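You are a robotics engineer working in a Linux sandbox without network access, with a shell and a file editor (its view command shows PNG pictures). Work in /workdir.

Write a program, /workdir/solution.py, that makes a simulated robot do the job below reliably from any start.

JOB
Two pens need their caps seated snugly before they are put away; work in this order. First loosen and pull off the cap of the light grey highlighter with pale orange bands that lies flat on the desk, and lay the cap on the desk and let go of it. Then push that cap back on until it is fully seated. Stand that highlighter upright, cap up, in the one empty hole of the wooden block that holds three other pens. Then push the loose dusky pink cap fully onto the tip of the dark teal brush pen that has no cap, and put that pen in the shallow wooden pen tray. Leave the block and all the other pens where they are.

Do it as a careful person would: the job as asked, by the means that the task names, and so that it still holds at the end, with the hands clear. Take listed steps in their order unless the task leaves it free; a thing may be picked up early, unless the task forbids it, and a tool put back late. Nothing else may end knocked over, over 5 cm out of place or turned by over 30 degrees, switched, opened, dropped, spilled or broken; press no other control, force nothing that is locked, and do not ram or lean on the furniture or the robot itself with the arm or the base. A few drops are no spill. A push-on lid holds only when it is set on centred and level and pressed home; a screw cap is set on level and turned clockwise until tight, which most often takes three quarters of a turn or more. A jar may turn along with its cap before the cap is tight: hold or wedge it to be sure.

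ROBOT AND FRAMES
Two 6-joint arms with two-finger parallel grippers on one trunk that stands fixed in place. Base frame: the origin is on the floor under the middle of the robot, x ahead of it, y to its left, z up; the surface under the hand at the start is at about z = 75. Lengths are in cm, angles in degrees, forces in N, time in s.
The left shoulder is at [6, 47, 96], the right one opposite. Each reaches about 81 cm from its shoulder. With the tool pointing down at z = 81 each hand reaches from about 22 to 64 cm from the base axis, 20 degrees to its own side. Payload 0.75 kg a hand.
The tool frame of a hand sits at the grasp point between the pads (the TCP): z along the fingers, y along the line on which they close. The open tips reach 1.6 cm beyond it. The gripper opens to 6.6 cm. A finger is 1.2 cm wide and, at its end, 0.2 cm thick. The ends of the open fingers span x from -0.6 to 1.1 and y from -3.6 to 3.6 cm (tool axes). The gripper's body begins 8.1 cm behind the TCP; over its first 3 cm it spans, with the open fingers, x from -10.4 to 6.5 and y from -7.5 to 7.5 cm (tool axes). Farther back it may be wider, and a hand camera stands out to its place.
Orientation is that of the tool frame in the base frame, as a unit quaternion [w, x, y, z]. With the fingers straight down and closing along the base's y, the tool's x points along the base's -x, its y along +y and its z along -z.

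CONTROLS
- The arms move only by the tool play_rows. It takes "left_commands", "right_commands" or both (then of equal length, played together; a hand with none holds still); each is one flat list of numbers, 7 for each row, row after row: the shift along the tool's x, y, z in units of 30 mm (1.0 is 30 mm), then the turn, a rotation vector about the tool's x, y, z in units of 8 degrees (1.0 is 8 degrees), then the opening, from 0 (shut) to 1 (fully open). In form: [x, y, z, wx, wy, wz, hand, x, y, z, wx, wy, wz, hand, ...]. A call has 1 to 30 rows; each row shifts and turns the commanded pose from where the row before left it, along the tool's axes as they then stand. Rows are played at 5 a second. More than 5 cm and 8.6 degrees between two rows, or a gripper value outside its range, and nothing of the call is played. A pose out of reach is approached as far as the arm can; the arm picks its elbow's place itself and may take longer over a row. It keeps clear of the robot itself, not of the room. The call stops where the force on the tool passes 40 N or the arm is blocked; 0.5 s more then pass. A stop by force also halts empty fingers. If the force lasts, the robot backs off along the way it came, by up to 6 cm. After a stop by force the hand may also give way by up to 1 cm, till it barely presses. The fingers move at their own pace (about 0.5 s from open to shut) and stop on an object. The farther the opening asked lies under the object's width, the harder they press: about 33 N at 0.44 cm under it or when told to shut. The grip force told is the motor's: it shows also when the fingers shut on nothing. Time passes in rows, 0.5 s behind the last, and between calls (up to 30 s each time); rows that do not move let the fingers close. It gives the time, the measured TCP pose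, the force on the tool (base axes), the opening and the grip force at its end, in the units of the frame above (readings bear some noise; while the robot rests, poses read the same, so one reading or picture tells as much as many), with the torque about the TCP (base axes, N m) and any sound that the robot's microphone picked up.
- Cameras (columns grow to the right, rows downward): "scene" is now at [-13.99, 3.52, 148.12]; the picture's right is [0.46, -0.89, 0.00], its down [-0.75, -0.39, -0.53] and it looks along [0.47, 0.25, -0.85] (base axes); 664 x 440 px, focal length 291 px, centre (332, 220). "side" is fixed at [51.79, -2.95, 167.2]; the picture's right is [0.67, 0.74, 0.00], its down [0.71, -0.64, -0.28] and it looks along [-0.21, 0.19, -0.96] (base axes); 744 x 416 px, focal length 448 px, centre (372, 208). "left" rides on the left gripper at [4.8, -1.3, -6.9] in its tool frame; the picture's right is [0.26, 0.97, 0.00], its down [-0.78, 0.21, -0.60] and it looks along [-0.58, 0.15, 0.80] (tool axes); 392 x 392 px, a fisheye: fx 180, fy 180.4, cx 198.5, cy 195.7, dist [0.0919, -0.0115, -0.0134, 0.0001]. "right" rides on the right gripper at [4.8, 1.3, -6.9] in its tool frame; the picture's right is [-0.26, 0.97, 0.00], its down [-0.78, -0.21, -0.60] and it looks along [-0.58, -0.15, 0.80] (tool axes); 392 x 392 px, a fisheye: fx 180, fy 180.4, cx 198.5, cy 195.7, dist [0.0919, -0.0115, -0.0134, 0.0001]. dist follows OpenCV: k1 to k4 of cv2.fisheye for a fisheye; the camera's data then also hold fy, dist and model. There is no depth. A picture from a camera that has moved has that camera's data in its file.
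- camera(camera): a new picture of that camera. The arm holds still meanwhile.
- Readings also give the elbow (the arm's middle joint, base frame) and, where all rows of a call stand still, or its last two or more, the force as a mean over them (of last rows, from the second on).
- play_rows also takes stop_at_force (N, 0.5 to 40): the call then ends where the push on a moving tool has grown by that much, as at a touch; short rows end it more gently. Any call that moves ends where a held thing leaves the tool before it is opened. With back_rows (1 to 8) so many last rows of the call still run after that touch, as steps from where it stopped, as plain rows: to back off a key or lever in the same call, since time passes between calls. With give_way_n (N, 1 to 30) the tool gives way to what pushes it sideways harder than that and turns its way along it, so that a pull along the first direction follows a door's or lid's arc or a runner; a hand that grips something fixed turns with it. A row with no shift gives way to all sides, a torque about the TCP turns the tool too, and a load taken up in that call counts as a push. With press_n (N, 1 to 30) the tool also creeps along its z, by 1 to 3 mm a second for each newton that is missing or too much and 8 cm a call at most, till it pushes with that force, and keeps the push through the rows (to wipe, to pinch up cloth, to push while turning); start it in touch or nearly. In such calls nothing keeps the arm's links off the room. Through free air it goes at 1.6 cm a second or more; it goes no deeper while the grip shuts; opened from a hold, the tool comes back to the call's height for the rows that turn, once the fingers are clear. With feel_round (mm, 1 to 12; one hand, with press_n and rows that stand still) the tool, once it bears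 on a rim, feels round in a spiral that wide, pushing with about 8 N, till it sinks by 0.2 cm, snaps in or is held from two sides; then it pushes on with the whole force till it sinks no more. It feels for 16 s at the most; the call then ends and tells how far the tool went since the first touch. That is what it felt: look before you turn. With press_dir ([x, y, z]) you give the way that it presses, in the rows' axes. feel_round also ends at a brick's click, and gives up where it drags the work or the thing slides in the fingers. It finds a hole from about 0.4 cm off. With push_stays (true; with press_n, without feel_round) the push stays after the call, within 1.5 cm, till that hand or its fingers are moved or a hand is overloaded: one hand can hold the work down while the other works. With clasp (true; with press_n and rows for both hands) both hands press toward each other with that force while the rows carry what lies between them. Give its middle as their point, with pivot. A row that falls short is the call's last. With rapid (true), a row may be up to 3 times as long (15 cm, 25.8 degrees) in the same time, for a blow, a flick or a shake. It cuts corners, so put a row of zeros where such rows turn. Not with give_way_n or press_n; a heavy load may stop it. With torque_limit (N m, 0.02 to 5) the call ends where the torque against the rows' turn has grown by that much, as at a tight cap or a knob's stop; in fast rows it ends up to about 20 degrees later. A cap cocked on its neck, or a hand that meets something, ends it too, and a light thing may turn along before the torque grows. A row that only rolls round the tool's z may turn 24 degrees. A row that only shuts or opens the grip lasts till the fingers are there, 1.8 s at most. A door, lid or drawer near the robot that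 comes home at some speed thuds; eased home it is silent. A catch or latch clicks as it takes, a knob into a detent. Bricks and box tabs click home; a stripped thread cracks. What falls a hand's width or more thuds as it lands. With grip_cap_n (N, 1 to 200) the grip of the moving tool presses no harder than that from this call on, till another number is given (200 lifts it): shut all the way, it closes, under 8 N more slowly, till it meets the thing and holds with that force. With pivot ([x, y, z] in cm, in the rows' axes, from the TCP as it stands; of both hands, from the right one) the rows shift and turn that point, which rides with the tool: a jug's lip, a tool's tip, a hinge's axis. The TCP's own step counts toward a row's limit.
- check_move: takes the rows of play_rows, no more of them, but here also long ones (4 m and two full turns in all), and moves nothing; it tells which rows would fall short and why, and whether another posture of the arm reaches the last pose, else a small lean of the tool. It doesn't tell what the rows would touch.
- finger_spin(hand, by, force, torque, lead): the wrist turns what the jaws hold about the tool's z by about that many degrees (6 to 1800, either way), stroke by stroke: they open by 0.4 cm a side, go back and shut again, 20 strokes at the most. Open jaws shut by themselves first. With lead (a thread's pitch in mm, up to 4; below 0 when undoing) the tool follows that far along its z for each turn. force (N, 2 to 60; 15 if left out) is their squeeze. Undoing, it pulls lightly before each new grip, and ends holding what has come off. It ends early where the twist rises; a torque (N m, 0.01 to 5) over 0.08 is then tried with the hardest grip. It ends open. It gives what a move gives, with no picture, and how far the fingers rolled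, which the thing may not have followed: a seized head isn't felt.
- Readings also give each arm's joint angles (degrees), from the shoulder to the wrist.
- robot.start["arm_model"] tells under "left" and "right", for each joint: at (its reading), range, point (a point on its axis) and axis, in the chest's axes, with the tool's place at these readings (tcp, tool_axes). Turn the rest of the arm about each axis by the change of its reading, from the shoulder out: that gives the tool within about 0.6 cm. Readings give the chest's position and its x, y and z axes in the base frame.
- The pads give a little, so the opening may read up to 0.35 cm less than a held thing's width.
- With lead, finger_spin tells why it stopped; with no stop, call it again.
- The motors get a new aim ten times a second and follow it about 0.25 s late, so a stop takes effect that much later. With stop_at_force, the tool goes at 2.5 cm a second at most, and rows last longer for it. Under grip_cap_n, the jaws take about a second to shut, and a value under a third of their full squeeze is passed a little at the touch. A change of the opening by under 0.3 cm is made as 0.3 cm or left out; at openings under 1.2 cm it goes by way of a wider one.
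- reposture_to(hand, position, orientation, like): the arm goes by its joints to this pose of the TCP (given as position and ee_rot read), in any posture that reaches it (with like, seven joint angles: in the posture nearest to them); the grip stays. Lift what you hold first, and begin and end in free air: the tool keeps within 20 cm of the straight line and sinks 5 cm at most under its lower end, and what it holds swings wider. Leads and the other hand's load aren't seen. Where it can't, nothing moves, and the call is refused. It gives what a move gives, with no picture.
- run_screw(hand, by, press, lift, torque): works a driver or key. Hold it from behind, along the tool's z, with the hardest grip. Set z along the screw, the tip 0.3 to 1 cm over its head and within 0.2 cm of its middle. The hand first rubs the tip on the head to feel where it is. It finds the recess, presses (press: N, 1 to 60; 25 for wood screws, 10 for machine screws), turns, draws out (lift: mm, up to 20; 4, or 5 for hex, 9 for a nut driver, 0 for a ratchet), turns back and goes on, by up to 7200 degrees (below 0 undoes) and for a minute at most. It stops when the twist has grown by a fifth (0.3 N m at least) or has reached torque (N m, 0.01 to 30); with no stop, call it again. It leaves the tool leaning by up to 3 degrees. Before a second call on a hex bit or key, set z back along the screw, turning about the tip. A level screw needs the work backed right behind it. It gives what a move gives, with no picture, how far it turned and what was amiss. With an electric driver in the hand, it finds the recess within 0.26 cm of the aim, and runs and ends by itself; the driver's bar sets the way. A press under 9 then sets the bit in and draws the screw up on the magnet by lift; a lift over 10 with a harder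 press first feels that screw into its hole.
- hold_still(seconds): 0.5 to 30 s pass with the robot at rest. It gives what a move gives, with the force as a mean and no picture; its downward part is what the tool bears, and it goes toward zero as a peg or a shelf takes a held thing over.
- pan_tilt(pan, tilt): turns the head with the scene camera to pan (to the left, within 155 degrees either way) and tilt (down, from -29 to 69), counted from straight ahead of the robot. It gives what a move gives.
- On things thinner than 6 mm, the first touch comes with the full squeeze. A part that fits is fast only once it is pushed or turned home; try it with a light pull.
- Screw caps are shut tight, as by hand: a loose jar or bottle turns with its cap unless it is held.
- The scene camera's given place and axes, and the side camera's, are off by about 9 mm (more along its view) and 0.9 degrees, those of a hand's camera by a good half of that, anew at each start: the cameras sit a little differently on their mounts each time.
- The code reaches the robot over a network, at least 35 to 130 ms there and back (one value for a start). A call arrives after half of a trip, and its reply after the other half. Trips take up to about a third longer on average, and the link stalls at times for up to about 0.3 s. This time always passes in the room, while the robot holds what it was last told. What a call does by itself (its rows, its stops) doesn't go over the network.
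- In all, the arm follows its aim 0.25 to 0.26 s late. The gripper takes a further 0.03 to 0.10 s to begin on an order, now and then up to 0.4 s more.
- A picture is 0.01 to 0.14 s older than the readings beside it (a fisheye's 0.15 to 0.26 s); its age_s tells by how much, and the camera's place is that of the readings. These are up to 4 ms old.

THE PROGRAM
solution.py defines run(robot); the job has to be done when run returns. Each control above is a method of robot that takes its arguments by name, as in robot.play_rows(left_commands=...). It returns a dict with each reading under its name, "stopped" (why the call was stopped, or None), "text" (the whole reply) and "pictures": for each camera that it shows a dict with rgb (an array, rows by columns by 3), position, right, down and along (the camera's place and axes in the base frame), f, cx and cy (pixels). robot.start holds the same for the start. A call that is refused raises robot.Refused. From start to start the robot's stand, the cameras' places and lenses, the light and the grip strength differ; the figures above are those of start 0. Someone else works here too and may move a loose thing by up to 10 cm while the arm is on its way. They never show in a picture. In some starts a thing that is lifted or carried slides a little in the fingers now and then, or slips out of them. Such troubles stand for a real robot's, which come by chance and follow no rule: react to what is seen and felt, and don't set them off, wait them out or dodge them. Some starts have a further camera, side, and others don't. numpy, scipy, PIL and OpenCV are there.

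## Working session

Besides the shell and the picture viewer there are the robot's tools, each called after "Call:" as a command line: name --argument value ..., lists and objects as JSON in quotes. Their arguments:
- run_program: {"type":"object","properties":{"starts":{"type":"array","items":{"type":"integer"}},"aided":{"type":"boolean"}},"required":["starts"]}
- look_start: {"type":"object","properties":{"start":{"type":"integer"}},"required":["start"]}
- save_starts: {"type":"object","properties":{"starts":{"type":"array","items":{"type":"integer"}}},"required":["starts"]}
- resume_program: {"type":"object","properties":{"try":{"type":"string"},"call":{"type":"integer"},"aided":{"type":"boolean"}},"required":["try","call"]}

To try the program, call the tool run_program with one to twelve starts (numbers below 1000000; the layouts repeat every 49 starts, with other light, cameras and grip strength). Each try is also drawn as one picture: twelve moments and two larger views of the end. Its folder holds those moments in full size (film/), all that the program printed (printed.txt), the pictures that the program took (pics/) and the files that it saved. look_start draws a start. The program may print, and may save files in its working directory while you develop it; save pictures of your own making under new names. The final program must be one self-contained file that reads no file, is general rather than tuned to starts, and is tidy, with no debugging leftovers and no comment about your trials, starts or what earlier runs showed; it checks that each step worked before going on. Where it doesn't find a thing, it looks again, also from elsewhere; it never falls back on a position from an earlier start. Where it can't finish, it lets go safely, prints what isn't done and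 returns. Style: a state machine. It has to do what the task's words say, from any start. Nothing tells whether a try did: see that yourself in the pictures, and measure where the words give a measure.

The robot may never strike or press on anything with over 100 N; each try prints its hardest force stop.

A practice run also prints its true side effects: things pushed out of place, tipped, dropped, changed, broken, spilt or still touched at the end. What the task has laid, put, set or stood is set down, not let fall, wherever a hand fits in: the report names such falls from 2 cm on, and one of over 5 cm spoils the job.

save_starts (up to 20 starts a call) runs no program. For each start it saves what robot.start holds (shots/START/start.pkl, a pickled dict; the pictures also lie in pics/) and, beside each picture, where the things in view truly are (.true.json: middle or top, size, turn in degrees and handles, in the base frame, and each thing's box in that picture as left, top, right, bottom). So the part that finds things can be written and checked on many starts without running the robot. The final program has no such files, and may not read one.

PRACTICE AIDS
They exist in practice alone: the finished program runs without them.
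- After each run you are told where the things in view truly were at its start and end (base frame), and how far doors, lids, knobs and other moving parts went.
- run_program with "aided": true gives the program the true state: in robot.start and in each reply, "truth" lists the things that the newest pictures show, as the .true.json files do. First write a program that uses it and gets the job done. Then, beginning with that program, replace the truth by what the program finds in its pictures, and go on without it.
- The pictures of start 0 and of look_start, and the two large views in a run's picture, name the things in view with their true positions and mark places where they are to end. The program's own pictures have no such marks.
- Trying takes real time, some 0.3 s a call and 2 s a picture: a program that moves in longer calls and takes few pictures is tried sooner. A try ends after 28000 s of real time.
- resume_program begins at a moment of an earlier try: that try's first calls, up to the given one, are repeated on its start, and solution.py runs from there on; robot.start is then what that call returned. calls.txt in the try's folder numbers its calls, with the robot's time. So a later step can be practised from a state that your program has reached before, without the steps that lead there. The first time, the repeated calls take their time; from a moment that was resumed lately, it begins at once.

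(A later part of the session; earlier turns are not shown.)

Call:
run_program --starts '[385508,163429,212787,361237,377712,514671,165381,581613,932941,878288,529138,333002]'

```text
start 385508: the program ran to its end; ended at 755 s after 343 calls; force stops 0; side effects: none; picture: runs/050_start385508/film.png
truly, at the start (base frame, cm): apricot highlighter middle [54.2, -13.0, 75.6], turned -90.0 degrees; marker stand's hole top [52.0, -5.9, 75.4], turned -90.0 degrees; rose brush pen middle [54.0, 13.0, 75.5], turned -90.0 degrees; pen tray top [33.0, 16.0, 75.5], turned -90.0 degrees; blush highlighter cap middle [51.9, -3.3, 87.2], turned 0.0 degrees; sepia fineliner cap middle [51.9, -0.7, 87.2], turned 0.0 degrees; rose pen cap middle [35.6, -3.0, 75.6], turned -90.0 degrees; black fineliner cap middle [51.9, 1.9, 87.2], turned 0.0 degrees; mist brush pen middle [32.7, 16.3, 76.0], turned -90.0 degrees; brick brush pen middle [32.5, 14.3, 76.0], turned -90.0 degrees; cocoa brush pen middle [32.6, 18.4, 76.0], turned -90.0 degrees; sky brush pen middle [32.5, 20.4, 76.0], turned -90.0 degrees; eraser middle [25.0, -28.0, 75.6], turned -90.0 degrees; plum brush pen middle [32.7, 22.5, 76.0], turned -90.0 degrees; pen tray middle [33.0, 16.0, 75.8], turned -90.0 degrees; coral brush pen middle [32.6, 24.5, 76.0], turned -90.0 degrees
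truly, at the end (base frame, cm): apricot highlighter middle [52.1, -6.0, 81.6], turned -34.0 degrees; marker stand's hole top [52.0, -5.9, 75.4], turned -90.0 degrees; rose brush pen middle [33.5, 8.4, 76.1], turned -71.0 degrees; pen tray top [33.0, 16.0, 75.5], turned -90.0 degrees; moss brush pen middle [32.5, 26.6, 76.0], turned -90.0 degrees; eraser middle [25.0, -28.0, 75.6], turned -90.0 degrees; coral brush pen middle [32.6, 24.5, 76.0], turned -90.0 degrees; moss pen cap middle [40.0, 26.6, 76.1], turned -90.0 degrees; plum brush pen middle [32.7, 22.5, 76.0], turned -90.0 degrees; coral pen cap middle [40.1, 24.5, 76.1], turned -90.0 degrees; sky brush pen middle [32.5, 20.4, 76.0], turned -90.0 degrees; plum pen cap middle [40.2, 22.5, 76.1], turned -90.0 degrees; bookmark ribbon middle [51.9, 36.1, 75.1], its own corners [[55.2, 36.6, 75.6], [55.0, 37.5, 75.6], [48.6, 35.6, 75.0], [48.9, 34.8, 75.0]], 100% lying open; cocoa brush pen middle [32.6, 18.4, 76.0], turned -90.0 degrees; sky pen cap middle [40.0, 20.4, 76.1], turned -90.0 degrees; cocoa pen cap middle [40.1, 18.4, 76.1], turned -90.0 degrees
truly, parts that move: print key slides from 0 (shut) to 2 (open) mm: -0 at the start, -0 to -0 on the way, -0 at the end; label printer's power key slides from 0 (shut) to 2 (open) mm: -0 at the start, -0 to -0 on the way, -0 at the end; cassette flap turns from 0 (shut) to 110 (open) degrees: -0 at the start, -0 to -0 on the way, -0 at the end

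start 163429: the program ran to its end; ended at 1082 s after 501 calls; force stops 0; side effects: none; picture: runs/050_start163429/film.png
truly, at the start (base frame, cm): apricot highlighter middle [54.2, -8.0, 75.6], turned -90.0 degrees; marker stand's hole top [52.0, -0.9, 75.4], turned -90.0 degrees; rose brush pen middle [54.0, 18.0, 75.5], turned -90.0 degrees; pen tray top [33.0, 21.0, 75.5], turned -90.0 degrees; blush highlighter cap middle [51.9, 1.7, 87.2], turned 0.0 degrees; sepia fineliner cap middle [51.9, 4.3, 87.2], turned 0.0 degrees; black fineliner cap middle [51.9, 6.9, 87.2], turned 0.0 degrees; rose pen cap middle [35.6, 2.0, 75.6], turned -90.0 degrees; blush highlighter middle [52.0, 1.7, 81.6], turned 0.0 degrees; sepia fineliner middle [52.0, 4.3, 81.6], turned 0.0 degrees; black fineliner middle [52.0, 6.9, 81.6], turned 0.0 degrees; eraser middle [25.0, -23.0, 75.6], turned -90.0 degrees; marker stand middle [52.0, 3.0, 77.9], turned -90.0 degrees; brick brush pen middle [32.5, 19.3, 76.0], turned -90.0 degrees; mist brush pen middle [32.7, 21.3, 76.0], turned -90.0 degrees; misspelt label middle [49.5, -19.0, 75.0], turned -66.0 degrees
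truly, at the end (base frame, cm): apricot highlighter middle [51.9, -1.0, 81.6], turned -41.0 degrees; marker stand's hole top [52.0, -0.9, 75.4], turned -90.0 degrees; rose brush pen middle [32.6, 12.9, 76.1], turned 108.0 degrees; pen tray top [33.0, 21.0, 75.5], turned -90.0 degrees; moss brush pen middle [32.5, 31.6, 76.0], turned -90.0 degrees; coral brush pen middle [32.6, 29.5, 76.0], turned -90.0 degrees; moss pen cap middle [40.0, 31.6, 76.1], turned -90.0 degrees; plum brush pen middle [32.7, 27.5, 76.0], turned -90.0 degrees; coral pen cap middle [40.1, 29.5, 76.1], turned -90.0 degrees; sky brush pen middle [32.5, 25.4, 76.0], turned -90.0 degrees; plum pen cap middle [40.2, 27.5, 76.1], turned -90.0 degrees; cocoa brush pen middle [32.6, 23.4, 76.0], turned -90.0 degrees; sky pen cap middle [40.0, 25.4, 76.1], turned -90.0 degrees; eraser middle [25.0, -23.0, 75.6], turned -90.0 degrees; mist brush pen middle [32.7, 21.3, 76.0], turned -90.0 degrees; cocoa pen cap middle [40.1, 23.4, 76.1], turned -90.0 degrees
truly, parts that move: print key slides from 0 (shut) to 2 (open) mm: -0 at the start, -0 to -0 on the way, -0 at the end; label printer's power key slides from 0 (shut) to 2 (open) mm: -0 at the start, -0 to -0 on the way, -0 at the end; cassette flap turns from 0 (shut) to 110 (open) degrees: -0 at the start, -0 to -0 on the way, -0 at the end
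cap_brush: the pink cap has gone past the tip

start 212787: the program ran to its end; ended at 658 s after 321 calls; force stops 0; side effects: none; picture: runs/050_start212787/film.png
truly, at the start (base frame, cm): apricot highlighter middle [54.2, -8.0, 75.6], turned -90.0 degrees; marker stand's hole top [52.0, -0.9, 75.4], turned -90.0 degrees; rose brush pen middle [54.1, 18.0, 75.5], turned -90.0 degrees; pen tray top [33.0, 21.0, 75.5], turned -90.0 degrees; blush highlighter cap middle [51.9, 1.7, 87.2], turned 0.0 degrees; sky brush pen middle [32.5, 25.4, 76.0], turned -90.0 degrees; cocoa brush pen middle [32.6, 23.4, 76.0], turned -90.0 degrees; plum brush pen middle [32.7, 27.5, 76.0], turned -90.0 degrees; mist brush pen middle [32.7, 21.3, 76.0], turned -90.0 degrees; coral brush pen middle [32.6, 29.5, 76.0], turned -90.0 degrees; sky pen cap middle [40.0, 25.4, 76.1], turned -90.0 degrees; cocoa pen cap middle [40.1, 23.4, 76.1], turned -90.0 degrees; brick brush pen middle [32.5, 19.3, 76.0], turned -90.0 degrees; sepia fineliner cap middle [51.9, 4.3, 87.2], turned 0.0 degrees; plum pen cap middle [40.2, 27.5, 76.1], turned -90.0 degrees; mist pen cap middle [40.2, 21.3, 76.1], turned -90.0 degrees
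truly, at the end (base frame, cm): apricot highlighter middle [52.0, -1.0, 81.6], turned 25.0 degrees; marker stand's hole top [52.0, -0.9, 75.4], turned -90.0 degrees; rose brush pen middle [33.5, 13.6, 76.1], turned -72.0 degrees; pen tray top [33.0, 21.0, 75.5], turned -90.0 degrees; moss brush pen middle [32.5, 31.6, 76.0], turned -90.0 degrees; coral brush pen middle [32.6, 29.5, 76.0], turned -90.0 degrees; moss pen cap middle [40.0, 31.6, 76.1], turned -90.0 degrees; plum brush pen middle [32.7, 27.5, 76.0], turned -90.0 degrees; coral pen cap middle [40.1, 29.5, 76.1], turned -90.0 degrees; sky brush pen middle [32.5, 25.4, 76.0], turned -90.0 degrees; plum pen cap middle [40.2, 27.5, 76.1], turned -90.0 degrees; cocoa brush pen middle [32.6, 23.4, 76.0], turned -90.0 degrees; sky pen cap middle [40.0, 25.4, 76.1], turned -90.0 degrees; eraser middle [25.0, -23.0, 75.6], turned -90.0 degrees; mist brush pen middle [32.7, 21.3, 76.0], turned -90.0 degrees; cocoa pen cap middle [40.1, 23.4, 76.1], turned -90.0 degrees
truly, parts that move: print key slides from 0 (shut) to 2 (open) mm: -0 at the start, -0 to -0 on the way, -0 at the end; label printer's power key slides from 0 (shut) to 2 (open) mm: -0 at the start, -0 to -0 on the way, -0 at the end; cassette flap turns from 0 (shut) to 110 (open) degrees: -0 at the start, -0 to -0 on the way, -0 at the end

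start 361237: the program ran to its end; ended at 755 s after 342 calls; force stops 1, the hardest at 40 N; side effects: none; picture: runs/050_start361237/film.png
truly, at the start (base frame, cm): apricot highlighter middle [54.2, -3.0, 75.6], turned -90.0 degrees; marker stand's hole top [52.0, 4.1, 75.4], turned -90.0 degrees; rose brush pen middle [54.1, 23.0, 75.5], turned -90.0 degrees; pen tray top [33.0, 26.0, 75.5], turned -90.0 degrees; sky pen cap middle [40.0, 30.4, 76.1], turned -90.0 degrees; cocoa pen cap middle [40.1, 28.4, 76.1], turned -90.0 degrees; plum pen cap middle [40.2, 32.5, 76.1], turned -90.0 degrees; mist pen cap middle [40.2, 26.3, 76.1], turned -90.0 degrees; coral pen cap middle [40.1, 34.5, 76.1], turned -90.0 degrees; brick pen cap middle [40.0, 24.3, 76.1], turned -90.0 degrees; cocoa brush pen middle [32.6, 28.4, 76.0], turned -90.0 degrees; sky brush pen middle [32.5, 30.4, 76.0], turned -90.0 degrees; plum brush pen middle [32.7, 32.5, 76.0], turned -90.0 degrees; mist brush pen middle [32.7, 26.3, 76.0], turned -90.0 degrees; moss pen cap middle [40.0, 36.6, 76.1], turned -90.0 degrees; coral brush pen middle [32.6, 34.5, 76.0], turned -90.0 degrees
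truly, at the end (base frame, cm): apricot highlighter middle [52.0, 4.1, 81.6], turned -46.0 degrees; marker stand's hole top [51.9, 4.0, 75.4], turned -90.0 degrees; rose brush pen middle [32.5, 18.4, 76.1], turned 108.0 degrees; pen tray top [33.0, 26.0, 75.5], turned -90.0 degrees; moss brush pen middle [32.5, 36.6, 76.0], turned -90.0 degrees; coral brush pen middle [32.6, 34.5, 76.0], turned -90.0 degrees; plum brush pen middle [32.7, 32.5, 76.0], turned -90.0 degrees; moss pen cap middle [40.0, 36.6, 76.1], turned -90.0 degrees; sky brush pen middle [32.5, 30.4, 76.0], turned -90.0 degrees; coral pen cap middle [40.1, 34.5, 76.1], turned -90.0 degrees; cocoa brush pen middle [32.6, 28.4, 76.0], turned -90.0 degrees; plum pen cap middle [40.2, 32.5, 76.1], turned -90.0 degrees; sky pen cap middle [40.0, 30.4, 76.1], turned -90.0 degrees; mist brush pen middle [32.7, 26.3, 76.0], turned -90.0 degrees; cocoa pen cap middle [40.1, 28.4, 76.1], turned -90.0 degrees; pen tray middle [33.0, 26.0, 75.8], turned -90.0 degrees
truly, parts that move: print key slides from 0 (shut) to 2 (open) mm: -0 at the start, -0 to -0 on the way, -0 at the end; label printer's power key slides from 0 (shut) to 2 (open) mm: -0 at the start, -0 to -0 on the way, -0 at the end; cassette flap turns from 0 (shut) to 110 (open) degrees: -0 at the start, -0 to -0 on the way, -0 at the end
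stand: a move ended early: stopped in row 1 (right hand): the force on the tool passed its limit at 40 N (the readings are from after the stop); the commanded pose is now the measured one

start 377712: the program ran to its end; ended at 750 s after 369 calls; force stops 0; side effects: none; picture: runs/050_start377712/film.png
truly, at the start (base frame, cm): apricot highlighter middle [54.2, -8.0, 75.6], turned -90.0 degrees; marker stand's hole top [52.0, -0.9, 75.4], turned -90.0 degrees; rose brush pen middle [54.1, 18.0, 75.5], turned -90.0 degrees; pen tray top [33.0, 21.0, 75.5], turned -90.0 degrees; brick pen cap middle [40.0, 19.3, 76.1], turned -90.0 degrees; mist pen cap middle [40.2, 21.3, 76.1], turned -90.0 degrees; mist brush pen middle [32.7, 21.3, 76.0], turned -90.0 degrees; brick brush pen middle [32.5, 19.3, 76.0], turned -90.0 degrees; cocoa pen cap middle [40.1, 23.4, 76.1], turned -90.0 degrees; cocoa brush pen middle [32.6, 23.4, 76.0], turned -90.0 degrees; black fineliner cap middle [51.9, 6.9, 87.2], turned 0.0 degrees; pen tray middle [33.0, 21.0, 75.8], turned -90.0 degrees; sky pen cap middle [40.0, 25.4, 76.1], turned -90.0 degrees; sky brush pen middle [32.5, 25.4, 76.0], turned -90.0 degrees; plum pen cap middle [40.2, 27.5, 76.1], turned -90.0 degrees; plum brush pen middle [32.7, 27.5, 76.0], turned -90.0 degrees
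truly, at the end (base frame, cm): apricot highlighter middle [51.9, -1.0, 81.6], turned -62.0 degrees; marker stand's hole top [51.8, -1.0, 75.4], turned -91.0 degrees; rose brush pen middle [32.1, 13.1, 76.1], turned 110.0 degrees; pen tray top [33.0, 21.0, 75.5], turned -90.0 degrees; moss brush pen middle [32.5, 31.6, 76.0], turned -90.0 degrees; coral brush pen middle [32.6, 29.5, 76.0], turned -90.0 degrees; moss pen cap middle [40.0, 31.6, 76.1], turned -90.0 degrees; plum brush pen middle [32.7, 27.5, 76.0], turned -90.0 degrees; coral pen cap middle [40.1, 29.5, 76.1], turned -90.0 degrees; sky brush pen middle [32.5, 25.4, 76.0], turned -90.0 degrees; plum pen cap middle [40.2, 27.5, 76.1], turned -90.0 degrees; cocoa brush pen middle [32.6, 23.4, 76.0], turned -90.0 degrees; sky pen cap middle [40.0, 25.4, 76.1], turned -90.0 degrees; mist brush pen middle [32.7, 21.3, 76.0], turned -90.0 degrees; eraser middle [25.0, -23.0, 75.6], turned -90.0 degrees; cocoa pen cap middle [40.1, 23.4, 76.1], turned -90.0 degrees
truly, parts that move: print key slides from 0 (shut) to 2 (open) mm: -0 at the start, -0 to -0 on the way, -0 at the end; label printer's power key slides from 0 (shut) to 2 (open) mm: -0 at the start, -0 to -0 on the way, -0 at the end; cassette flap turns from 0 (shut) to 110 (open) degrees: -0 at the start, -0 to -0 on the way, -0 at the end

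start 514671: the program ran to its end; ended at 839 s after 380 calls; force stops 0; side effects: none; picture: runs/050_start514671/film.png
truly, at the start (base frame, cm): apricot highlighter middle [54.2, -3.0, 75.6], turned -90.0 degrees; marker stand's hole top [52.0, 4.1, 75.4], turned -90.0 degrees; rose brush pen middle [54.0, 23.0, 75.5], turned -90.0 degrees; pen tray top [33.0, 26.0, 75.5], turned -90.0 degrees; black fineliner cap middle [51.9, 11.9, 87.2], turned 0.0 degrees; sepia fineliner cap middle [51.9, 9.3, 87.2], turned 0.0 degrees; cocoa pen cap middle [40.1, 28.4, 76.1], turned -90.0 degrees; sky pen cap middle [40.0, 30.4, 76.1], turned -90.0 degrees; plum pen cap middle [40.2, 32.5, 76.1], turned -90.0 degrees; mist pen cap middle [40.2, 26.3, 76.1], turned -90.0 degrees; coral pen cap middle [40.1, 34.5, 76.1], turned -90.0 degrees; brick pen cap middle [40.0, 24.3, 76.1], turned -90.0 degrees; moss pen cap middle [40.0, 36.6, 76.1], turned -90.0 degrees; blush highlighter cap middle [51.9, 6.7, 87.2], turned 0.0 degrees; cocoa brush pen middle [32.6, 28.4, 76.0], turned -90.0 degrees; sky brush pen middle [32.5, 30.4, 76.0], turned -90.0 degrees
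truly, at the end (base frame, cm): apricot highlighter middle [52.1, 4.0, 81.6], turned 4.0 degrees; marker stand's hole top [52.0, 4.0, 75.4], turned -90.0 degrees; rose brush pen middle [33.6, 18.4, 76.1], turned -72.0 degrees; pen tray top [33.0, 26.0, 75.5], turned -90.0 degrees; moss brush pen middle [32.5, 36.6, 76.0], turned -90.0 degrees; coral brush pen middle [32.6, 34.5, 76.0], turned -90.0 degrees; plum brush pen middle [32.7, 32.5, 76.0], turned -90.0 degrees; sky brush pen middle [32.5, 30.4, 76.0], turned -90.0 degrees; moss pen cap middle [40.0, 36.6, 76.1], turned -90.0 degrees; coral pen cap middle [40.1, 34.5, 76.1], turned -90.0 degrees; cocoa brush pen middle [32.6, 28.4, 76.0], turned -90.0 degrees; plum pen cap middle [40.2, 32.5, 76.1], turned -90.0 degrees; sky pen cap middle [40.0, 30.4, 76.1], turned -90.0 degrees; mist brush pen middle [32.7, 26.3, 76.0], turned -90.0 degrees; cocoa pen cap middle [40.1, 28.4, 76.1], turned -90.0 degrees; pen tray middle [33.0, 26.0, 75.8], turned -90.0 degrees
truly, parts that move: print key slides from 0 (shut) to 2 (open) mm: -0 at the start, -0 to -0 on the way, -0 at the end; label printer's power key slides from 0 (shut) to 2 (open) mm: -0 at the start, -0 to -0 on the way, -0 at the end; cassette flap turns from 0 (shut) to 110 (open) degrees: -0 at the start, -0 to -0 on the way, -0 at the end
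cap_brush: the pink cap slipped out of the fingers

start 165381: the program ran to its end; ended at 697 s after 326 calls; force stops 0; side effects: none; picture: runs/050_start165381/film.png
truly, at the start (base frame, cm): apricot highlighter middle [54.2, -3.0, 75.6], turned -90.0 degrees; marker stand's hole top [52.0, 4.1, 75.4], turned -90.0 degrees; rose brush pen middle [54.0, 23.0, 75.5], turned -90.0 degrees; pen tray top [33.0, 26.0, 75.5], turned -90.0 degrees; plum pen cap middle [40.2, 32.5, 76.1], turned -90.0 degrees; sky pen cap middle [40.0, 30.4, 76.1], turned -90.0 degrees; coral pen cap middle [40.1, 34.5, 76.1], turned -90.0 degrees; cocoa pen cap middle [40.1, 28.4, 76.1], turned -90.0 degrees; moss pen cap middle [40.0, 36.6, 76.1], turned -90.0 degrees; mist pen cap middle [40.2, 26.3, 76.1], turned -90.0 degrees; plum brush pen middle [32.7, 32.5, 76.0], turned -90.0 degrees; sky brush pen middle [32.5, 30.4, 76.0], turned -90.0 degrees; coral brush pen middle [32.6, 34.5, 76.0], turned -90.0 degrees; cocoa brush pen middle [32.6, 28.4, 76.0], turned -90.0 degrees; brick pen cap middle [40.0, 24.3, 76.1], turned -90.0 degrees; moss brush pen middle [32.5, 36.6, 76.0], turned -90.0 degrees
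truly, at the end (base frame, cm): apricot highlighter middle [51.7, 4.1, 81.6], turned -39.0 degrees; marker stand's hole top [51.6, 4.0, 75.4], turned -92.0 degrees; rose brush pen middle [32.9, 18.1, 76.1], turned 109.0 degrees; pen tray top [33.0, 26.0, 75.5], turned -90.0 degrees; moss brush pen middle [32.5, 36.6, 76.0], turned -90.0 degrees; coral brush pen middle [32.6, 34.5, 76.0], turned -90.0 degrees; plum brush pen middle [32.7, 32.5, 76.0], turned -90.0 degrees; moss pen cap middle [40.0, 36.6, 76.1], turned -90.0 degrees; sky brush pen middle [32.5, 30.4, 76.0], turned -90.0 degrees; coral pen cap middle [40.1, 34.5, 76.1], turned -90.0 degrees; cocoa brush pen middle [32.6, 28.4, 76.0], turned -90.0 degrees; plum pen cap middle [40.2, 32.5, 76.1], turned -90.0 degrees; sky pen cap middle [40.0, 30.4, 76.1], turned -90.0 degrees; mist brush pen middle [32.7, 26.3, 76.0], turned -90.0 degrees; cocoa pen cap middle [40.1, 28.4, 76.1], turned -90.0 degrees; pen tray middle [33.0, 26.0, 75.8], turned -90.0 degrees
truly, parts that move: print key slides from 0 (shut) to 2 (open) mm: -0 at the start, -0 to -0 on the way, -0 at the end; label printer's power key slides from 0 (shut) to 2 (open) mm: -0 at the start, -0 to -0 on the way, -0 at the end; cassette flap turns from 0 (shut) to 110 (open) degrees: -0 at the start, -0 to -0 on the way, -0 at the end

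start 581613: the program ran to its end; ended at 726 s after 348 calls; force stops 0; side effects: none; picture: runs/050_start581613/film.png
truly, at the start (base frame, cm): apricot highlighter middle [54.2, -8.0, 75.6], turned -90.0 degrees; marker stand's hole top [52.0, -0.9, 75.4], turned -90.0 degrees; rose brush pen middle [54.1, 18.0, 75.5], turned -90.0 degrees; pen tray top [33.0, 21.0, 75.5], turned -90.0 degrees; blush highlighter cap middle [51.9, 1.7, 87.2], turned 0.0 degrees; eraser middle [25.0, -23.0, 75.6], turned -90.0 degrees; sepia fineliner cap middle [51.9, 4.3, 87.2], turned 0.0 degrees; rose pen cap middle [35.6, 2.0, 75.6], turned -90.0 degrees; black fineliner cap middle [51.9, 6.9, 87.2], turned 0.0 degrees; misspelt label middle [49.5, -19.0, 75.0], turned -66.0 degrees; blush highlighter middle [52.0, 1.7, 81.6], turned 0.0 degrees; sepia fineliner middle [52.0, 4.3, 81.6], turned 0.0 degrees; label printer's power key middle [56.6, -18.4, 78.8], slid to -0.0 (shut 0.0, open 0.2); brick brush pen middle [32.5, 19.3, 76.0], turned -90.0 degrees; mist brush pen middle [32.7, 21.3, 76.0], turned -90.0 degrees; cocoa brush pen middle [32.6, 23.4, 76.0], turned -90.0 degrees
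truly, at the end (base frame, cm): apricot highlighter middle [52.1, -1.0, 81.6], turned 21.0 degrees; marker stand's hole top [52.1, -0.9, 75.4], turned -89.0 degrees; rose brush pen middle [33.8, 13.5, 76.1], turned -69.0 degrees; pen tray top [33.0, 21.0, 75.5], turned -90.0 degrees; moss brush pen middle [32.5, 31.6, 76.0], turned -90.0 degrees; coral brush pen middle [32.6, 29.5, 76.0], turned -90.0 degrees; moss pen cap middle [40.0, 31.6, 76.1], turned -90.0 degrees; plum brush pen middle [32.7, 27.5, 76.0], turned -90.0 degrees; coral pen cap middle [40.1, 29.5, 76.1], turned -90.0 degrees; sky brush pen middle [32.5, 25.4, 76.0], turned -90.0 degrees; plum pen cap middle [40.2, 27.5, 76.1], turned -90.0 degrees; cocoa brush pen middle [32.6, 23.4, 76.0], turned -90.0 degrees; sky pen cap middle [40.0, 25.4, 76.1], turned -90.0 degrees; eraser middle [25.0, -23.0, 75.6], turned -90.0 degrees; mist brush pen middle [32.7, 21.3, 76.0], turned -90.0 degrees; cocoa pen cap middle [40.1, 23.4, 76.1], turned -90.0 degrees
truly, parts that move: label printer's power key slides from 0 (shut) to 2 (open) mm: -0 at the start, -0 to -0 on the way, -0 at the end; print key slides from 0 (shut) to 2 (open) mm: -0 at the start, -0 to -0 on the way, -0 at the end; cassette flap turns from 0 (shut) to 110 (open) degrees: -0 at the start, -0 to -0 on the way, -0 at the end

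start 932941: the program ran to its end; ended at 707 s after 345 calls; force stops 0; side effects: none; picture: runs/050_start932941/film.png
truly, at the start (base frame, cm): apricot highlighter middle [54.2, -8.0, 75.6], turned -90.0 degrees; marker stand's hole top [52.0, -0.9, 75.4], turned -90.0 degrees; rose brush pen middle [54.0, 18.0, 75.5], turned -90.0 degrees; pen tray top [33.0, 21.0, 75.5], turned -90.0 degrees; sky brush pen middle [32.5, 25.4, 76.0], turned -90.0 degrees; cocoa brush pen middle [32.6, 23.4, 76.0], turned -90.0 degrees; plum brush pen middle [32.7, 27.5, 76.0], turned -90.0 degrees; mist brush pen middle [32.7, 21.3, 76.0], turned -90.0 degrees; coral brush pen middle [32.6, 29.5, 76.0], turned -90.0 degrees; sky pen cap middle [40.0, 25.4, 76.1], turned -90.0 degrees; cocoa pen cap middle [40.1, 23.4, 76.1], turned -90.0 degrees; brick brush pen middle [32.5, 19.3, 76.0], turned -90.0 degrees; plum pen cap middle [40.2, 27.5, 76.1], turned -90.0 degrees; mist pen cap middle [40.2, 21.3, 76.1], turned -90.0 degrees; moss brush pen middle [32.5, 31.6, 76.0], turned -90.0 degrees; pen tray middle [33.0, 21.0, 75.8], turned -90.0 degrees
truly, at the end (base frame, cm): apricot highlighter middle [52.2, -1.0, 81.6], turned -56.0 degrees; marker stand's hole top [52.2, -0.9, 75.4], turned -89.0 degrees; rose brush pen middle [33.8, 13.2, 76.1], turned -72.0 degrees; pen tray top [33.0, 21.0, 75.5], turned -90.0 degrees; moss brush pen middle [32.5, 31.6, 76.0], turned -90.0 degrees; coral brush pen middle [32.6, 29.5, 76.0], turned -90.0 degrees; moss pen cap middle [40.0, 31.6, 76.1], turned -90.0 degrees; plum brush pen middle [32.7, 27.5, 76.0], turned -90.0 degrees; coral pen cap middle [40.1, 29.5, 76.1], turned -90.0 degrees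; sky brush pen middle [32.5, 25.4, 76.0], turned -90.0 degrees; plum pen cap middle [40.2, 27.5, 76.1], turned -90.0 degrees; cocoa brush pen middle [32.6, 23.4, 76.0], turned -90.0 degrees; sky pen cap middle [40.0, 25.4, 76.1], turned -90.0 degrees; eraser middle [25.0, -23.0, 75.6], turned -90.0 degrees; mist brush pen middle [32.7, 21.3, 76.0], turned -90.0 degrees; cocoa pen cap middle [40.1, 23.4, 76.1], turned -90.0 degrees
truly, parts that move: print key slides from 0 (shut) to 2 (open) mm: -0 at the start, -0 to -0 on the way, -0 at the end; label printer's power key slides from 0 (shut) to 2 (open) mm: -0 at the start, -0 to -0 on the way, -0 at the end; cassette flap turns from 0 (shut) to 110 (open) degrees: -0 at the start, -0 to -0 on the way, -0 at the end

start 878288: the program ran to its end; ended at 664 s after 305 calls; force stops 0; side effects: none; picture: runs/050_start878288/film.png
truly, at the start (base frame, cm): apricot highlighter middle [54.2, -3.0, 75.6], turned -90.0 degrees; marker stand's hole top [52.0, 4.1, 75.4], turned -90.0 degrees; rose brush pen middle [54.0, 23.0, 75.5], turned -90.0 degrees; pen tray top [33.0, 26.0, 75.5], turned -90.0 degrees; black fineliner cap middle [51.9, 11.9, 87.2], turned 0.0 degrees; sepia fineliner cap middle [51.9, 9.3, 87.2], turned 0.0 degrees; cocoa pen cap middle [40.1, 28.4, 76.1], turned -90.0 degrees; mist pen cap middle [40.2, 26.3, 76.1], turned -90.0 degrees; sky pen cap middle [40.0, 30.4, 76.1], turned -90.0 degrees; brick pen cap middle [40.0, 24.3, 76.1], turned -90.0 degrees; plum pen cap middle [40.2, 32.5, 76.1], turned -90.0 degrees; cocoa brush pen middle [32.6, 28.4, 76.0], turned -90.0 degrees; mist brush pen middle [32.7, 26.3, 76.0], turned -90.0 degrees; sky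 brush pen middle [32.5, 30.4, 76.0], turned -90.0 degrees; coral pen cap middle [40.1, 34.5, 76.1], turned -90.0 degrees; brick brush pen middle [32.5, 24.3, 76.0], turned -90.0 degrees
truly, at the end (base frame, cm): apricot highlighter middle [52.2, 4.2, 81.6], turned -6.0 degrees; marker stand's hole top [52.1, 4.1, 75.4], turned -89.0 degrees; rose brush pen middle [32.9, 18.2, 76.1], turned 108.0 degrees; pen tray top [33.0, 26.0, 75.5], turned -90.0 degrees; moss brush pen middle [32.5, 36.6, 76.0], turned -90.0 degrees; coral brush pen middle [32.6, 34.5, 76.0], turned -90.0 degrees; plum brush pen middle [32.7, 32.5, 76.0], turned -90.0 degrees; moss pen cap middle [40.0, 36.6, 76.1], turned -90.0 degrees; sky brush pen middle [32.5, 30.4, 76.0], turned -90.0 degrees; coral pen cap middle [40.1, 34.5, 76.1], turned -90.0 degrees; cocoa brush pen middle [32.6, 28.4, 76.0], turned -90.0 degrees; plum pen cap middle [40.2, 32.5, 76.1], turned -90.0 degrees; sky pen cap middle [40.0, 30.4, 76.1], turned -90.0 degrees; mist brush pen middle [32.7, 26.3, 76.0], turned -90.0 degrees; cocoa pen cap middle [40.1, 28.4, 76.1], turned -90.0 degrees; pen tray middle [33.0, 26.0, 75.8], turned -90.0 degrees
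truly, parts that move: print key slides from 0 (shut) to 2 (open) mm: -0 at the start, -0 to -0 on the way, -0 at the end; label printer's power key slides from 0 (shut) to 2 (open) mm: -0 at the start, -0 to -0 on the way, -0 at the end; cassette flap turns from 0 (shut) to 110 (open) degrees: -0 at the start, -0 to -0 on the way, -0 at the end

start 529138: the program ran to its end; ended at 683 s after 315 calls; force stops 0; side effects: none; picture: runs/050_start529138/film.png
truly, at the start (base frame, cm): apricot highlighter middle [54.2, -8.0, 75.6], turned -90.0 degrees; marker stand's hole top [52.0, -0.9, 75.4], turned -90.0 degrees; rose brush pen middle [54.0, 18.0, 75.5], turned -90.0 degrees; pen tray top [33.0, 21.0, 75.5], turned -90.0 degrees; blush highlighter cap middle [51.9, 1.7, 87.2], turned 0.0 degrees; black fineliner cap middle [51.9, 6.9, 87.2], turned 0.0 degrees; rose pen cap middle [35.6, 2.0, 75.6], turned -90.0 degrees; sepia fineliner cap middle [51.9, 4.3, 87.2], turned 0.0 degrees; brick brush pen middle [32.5, 19.3, 76.0], turned -90.0 degrees; mist brush pen middle [32.7, 21.3, 76.0], turned -90.0 degrees; cocoa brush pen middle [32.6, 23.4, 76.0], turned -90.0 degrees; eraser middle [25.0, -23.0, 75.6], turned -90.0 degrees; pen tray middle [33.0, 21.0, 75.8], turned -90.0 degrees; brick pen cap middle [40.0, 19.3, 76.1], turned -90.0 degrees; sky brush pen middle [32.5, 25.4, 76.0], turned -90.0 degrees; mist pen cap middle [40.2, 21.3, 76.1], turned -90.0 degrees
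truly, at the end (base frame, cm): apricot highlighter middle [51.6, -1.0, 81.6], turned -13.0 degrees; marker stand's hole top [51.6, -1.0, 75.4], turned -92.0 degrees; rose brush pen middle [33.6, 13.5, 76.1], turned -72.0 degrees; pen tray top [33.0, 21.0, 75.5], turned -90.0 degrees; moss brush pen middle [32.4, 31.6, 76.0], turned -90.0 degrees; coral brush pen middle [32.5, 29.5, 76.0], turned -90.0 degrees; plum brush pen middle [32.6, 27.5, 76.0], turned -90.0 degrees; moss pen cap middle [40.0, 31.6, 76.1], turned -90.0 degrees; coral pen cap middle [40.1, 29.5, 76.1], turned -90.0 degrees; sky brush pen middle [32.4, 25.4, 76.0], turned -90.0 degrees; plum pen cap middle [40.2, 27.5, 76.1], turned -90.0 degrees; cocoa brush pen middle [32.5, 23.4, 76.0], turned -90.0 degrees; sky pen cap middle [40.0, 25.4, 76.1], turned -90.0 degrees; mist brush pen middle [32.6, 21.3, 76.0], turned -90.0 degrees; eraser middle [25.0, -23.0, 75.6], turned -90.0 degrees; cocoa pen cap middle [40.1, 23.4, 76.1], turned -90.0 degrees
truly, parts that move: print key slides from 0 (shut) to 2 (open) mm: -0 at the start, -0 to -0 on the way, -0 at the end; label printer's power key slides from 0 (shut) to 2 (open) mm: -0 at the start, -0 to -0 on the way, -0 at the end; cassette flap turns from 0 (shut) to 110 (open) degrees: -0 at the start, -0 to -0 on the way, -0 at the end

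start 333002: the program ran to its end; ended at 759 s after 350 calls; force stops 0; side effects: none; picture: runs/050_start333002/film.png
truly, at the start (base frame, cm): apricot highlighter middle [54.2, -8.0, 75.6], turned -90.0 degrees; marker stand's hole top [52.0, -0.9, 75.4], turned -90.0 degrees; rose brush pen middle [54.0, 18.0, 75.5], turned -90.0 degrees; pen tray top [33.0, 21.0, 75.5], turned -90.0 degrees; blush highlighter cap middle [51.9, 1.7, 87.2], turned 0.0 degrees; sepia fineliner cap middle [51.9, 4.3, 87.2], turned 0.0 degrees; rose pen cap middle [35.6, 2.0, 75.6], turned -90.0 degrees; black fineliner cap middle [51.9, 6.9, 87.2], turned 0.0 degrees; blush highlighter middle [52.0, 1.7, 81.6], turned 0.0 degrees; brick pen cap middle [40.0, 19.3, 76.1], turned -90.0 degrees; mist pen cap middle [40.2, 21.3, 76.1], turned -90.0 degrees; cocoa pen cap middle [40.1, 23.4, 76.1], turned -90.0 degrees; brick brush pen middle [32.5, 19.3, 76.0], turned -90.0 degrees; sepia fineliner middle [52.0, 4.3, 81.6], turned 0.0 degrees; mist brush pen middle [32.7, 21.3, 76.0], turned -90.0 degrees; sky pen cap middle [40.0, 25.4, 76.1], turned -90.0 degrees
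truly, at the end (base frame, cm): apricot highlighter middle [52.0, -1.1, 81.6], turned 20.0 degrees; marker stand's hole top [51.9, -1.1, 75.4], turned -91.0 degrees; rose brush pen middle [33.5, 13.5, 76.1], turned -72.0 degrees; pen tray top [33.0, 21.0, 75.5], turned -90.0 degrees; moss brush pen middle [32.5, 31.6, 76.0], turned -90.0 degrees; coral brush pen middle [32.6, 29.5, 76.0], turned -90.0 degrees; moss pen cap middle [40.0, 31.6, 76.1], turned -90.0 degrees; plum brush pen middle [32.7, 27.5, 76.0], turned -90.0 degrees; coral pen cap middle [40.1, 29.5, 76.1], turned -90.0 degrees; sky brush pen middle [32.5, 25.4, 76.0], turned -90.0 degrees; plum pen cap middle [40.2, 27.5, 76.1], turned -90.0 degrees; cocoa brush pen middle [32.6, 23.4, 76.0], turned -90.0 degrees; sky pen cap middle [40.0, 25.4, 76.1], turned -90.0 degrees; eraser middle [25.0, -23.0, 75.6], turned -90.0 degrees; mist brush pen middle [32.7, 21.3, 76.0], turned -90.0 degrees; cocoa pen cap middle [40.1, 23.4, 76.1], turned -90.0 degrees
truly, parts that move: print key slides from 0 (shut) to 2 (open) mm: -0 at the start, -0 to -0 on the way, -0 at the end; label printer's power key slides from 0 (shut) to 2 (open) mm: -0 at the start, -0 to -0 on the way, -0 at the end; cassette flap turns from 0 (shut) to 110 (open) degrees: -0 at the start, -0 to -0 on the way, -0 at the end
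```

```bash
cd /workdir/dev; export OMP_NUM_THREADS=1; cat endm.py; python endm.py 050; for d in /workdir/runs/050_*; do echo $d $(cat $d/printed.txt | cut -c1-120); done; python -c "
import cv2; print(cv2.imread('/workdir/m.png').shape)"
```

```text
import sys, glob, cv2, numpy as np, os
rows = []
for d in sorted(glob.glob(f'/workdir/runs/{sys.argv[1]}_start*')):
    L = sorted(glob.glob(d + '/pics/*_left.png'), key=lambda f: int(os.path.basename(f).split('_')[0]))
    tray, block = cv2.imread(L[-3]), cv2.imread(L[-1])
    im = np.hstack([tray[20:320, 40:352], block[20:320, 90:300]])
    cv2.putText(im, d.split('start')[1], (4, 18), 0, .6, (255, 255, 255), 2)
    rows.append(im)
while len(rows) % 3: rows.append(np.zeros_like(rows[0]))
cv2.imwrite('/workdir/m.png', np.vstack([np.hstack(rows[k:k + 3]) for k in range(0, len(rows), 3)]))
/workdir/runs/050_start163429 cap_brush: the pink cap has gone past the tip
/workdir/runs/050_start165381
/workdir/runs/050_start212787
/workdir/runs/050_start333002
/workdir/runs/050_start361237 stand: a move ended early: stopped in row 1 (right hand): the force on the tool passed its limit at 40 N (the readings a
/workdir/runs/050_start377712
/workdir/runs/050_start385508
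/workdir/runs/050_start514671 cap_brush: the pink cap slipped out of the fingers
/workdir/runs/050_start529138
/workdir/runs/050_start581613
/workdir/runs/050_start878288
/workdir/runs/050_start932941
(1200, 1566, 3)
```

View /workdir/m.png

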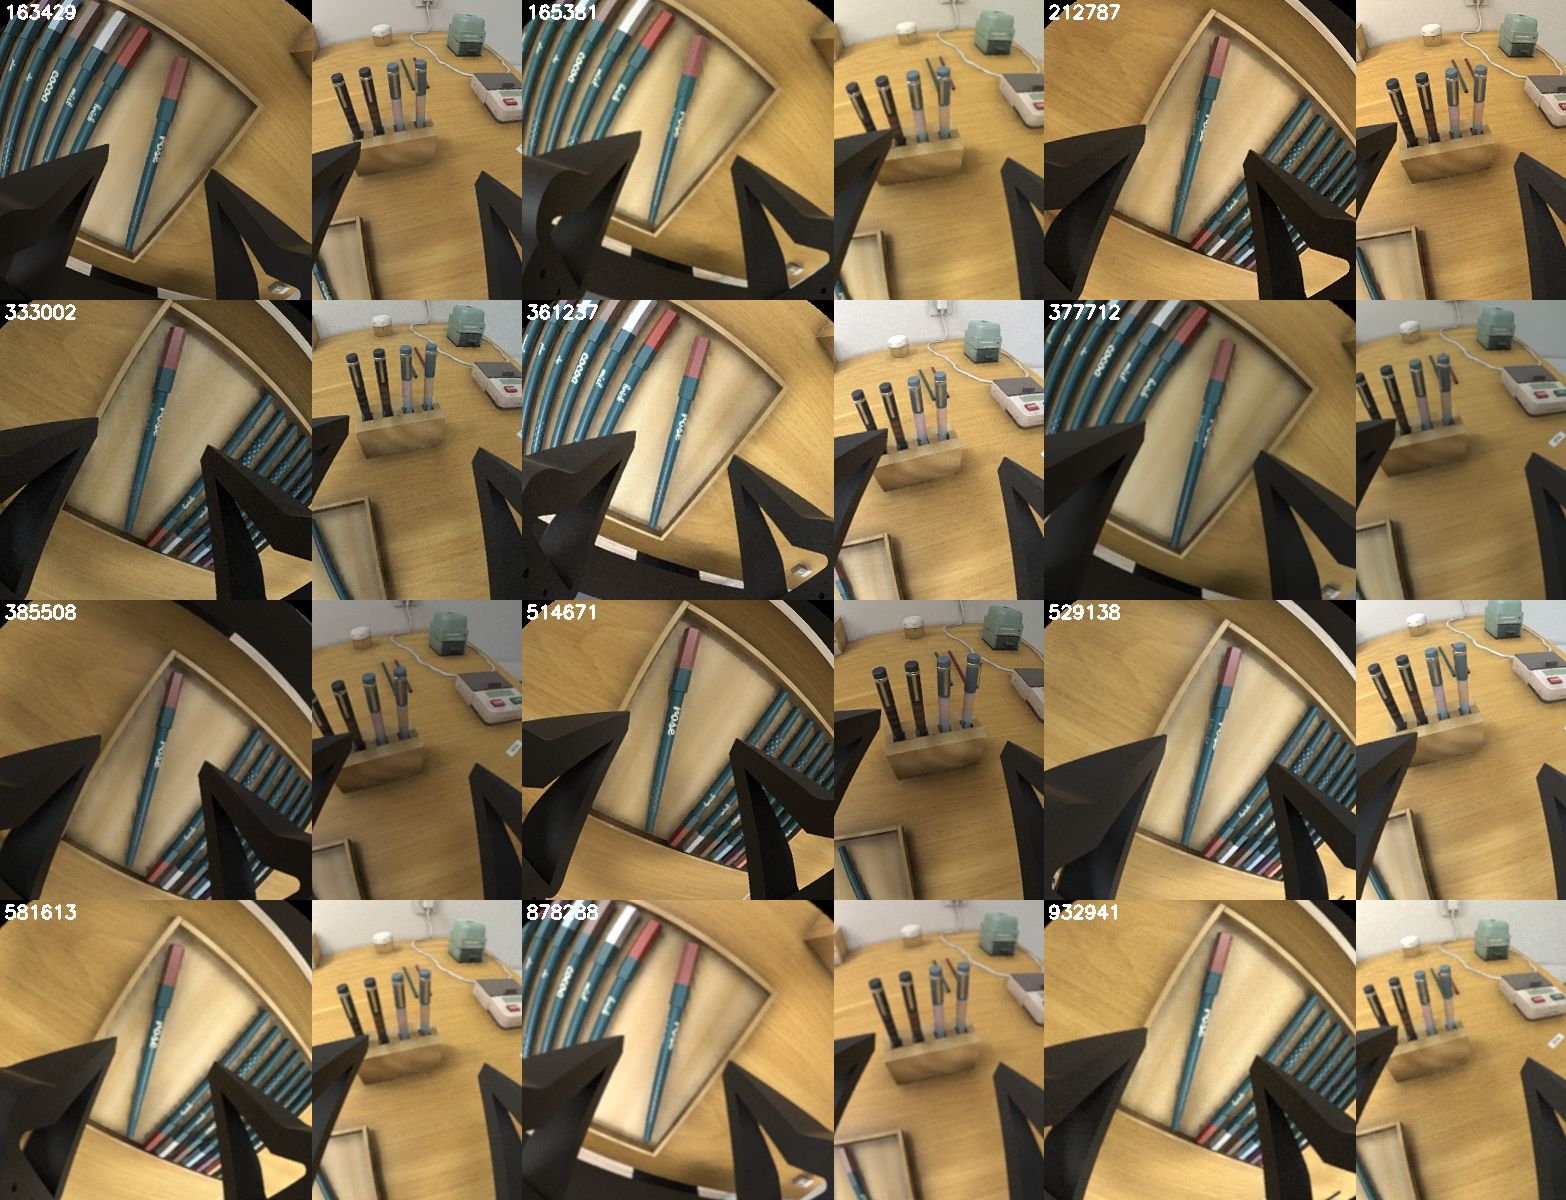

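```bash
cd /workdir/dev; export OMP_NUM_THREADS=1; cat t32.py; for s in 163429 361237 514671; do echo $s; grep -n hold_still -B6 -A2 /workdir/runs/050_start$s/calls.txt | head -12; done; python t32.py 050_start163429 8 2 /workdir/m1.png; python t32.py 050_start361237 6 2 /workdir/m2.png; python t32.py 050_start514671 4 4 /workdir/m3.png
```

```text
from lib import *
run = sys.argv[1]
C = [l.split() for l in open(f'/workdir/runs/{run}/calls.txt')]
h = [int(c[0]) for c in C if c[-1] == 'hold_still'][0]
cams = [int(c[0]) for c in C if c[-1] == 'camera']
sel = [n for n in cams if n < h][-int(sys.argv[2]):] + [n for n in cams if n > h][:int(sys.argv[3])]
print('recover at', h, sel)
ims = []
for n in sel:
    im = np.ascontiguousarray(picof(run, n)['rgb'][..., ::-1]); im = cv2.resize(im[0:260, 70:330] if im.shape[1] == 392 else im, (390, 390), interpolation=cv2.INTER_CUBIC)
    cv2.putText(im, str(n), (4, 20), 0, .7, (255, 255, 255), 2); ims.append(im)
while len(ims) % 4: ims.append(np.zeros_like(ims[0]))
cv2.imwrite(sys.argv[4], np.vstack([np.hstack(ims[k:k + 4]) for k in range(0, len(ims), 4)]))
163429
333-333 687.6 s play_rows
334-334 688.8 s play_rows
335-335 690.1 s play_rows
336-336 691.3 s play_rows
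337-337 692.4 s play_rows
338-338 693.6 s play_rows
339:339 694.8 s hold_still
340-340 697.6 s play_rows
341-341 700.3 s play_rows
361237
169-169 370.6 s play_rows
170-170 373.0 s play_rows
171-171 374.1 s play_rows
172-172 375.0 s play_rows
173-173 375.9 s reposture_to
174-174 376.7 s reposture_to
175:175 377.8 s hold_still
176-176 379.9 s play_rows
177-177 382.7 s play_rows
514671
250-250 547.2 s camera
251-251 550.5 s play_rows
252-252 552.3 s play_rows
253-253 554.0 s play_rows
254-254 554.8 s reposture_to
255-255 555.7 s reposture_to
256:256 556.8 s hold_still
257-257 558.8 s play_rows
258-258 561.6 s play_rows
recover at 339 [305, 306, 308, 309, 313, 314, 322, 323, 357, 380]
recover at 175 [134, 135, 157, 160, 164, 167, 180, 183]
recover at 256 [235, 241, 249, 250, 275, 278, 280, 283]
```

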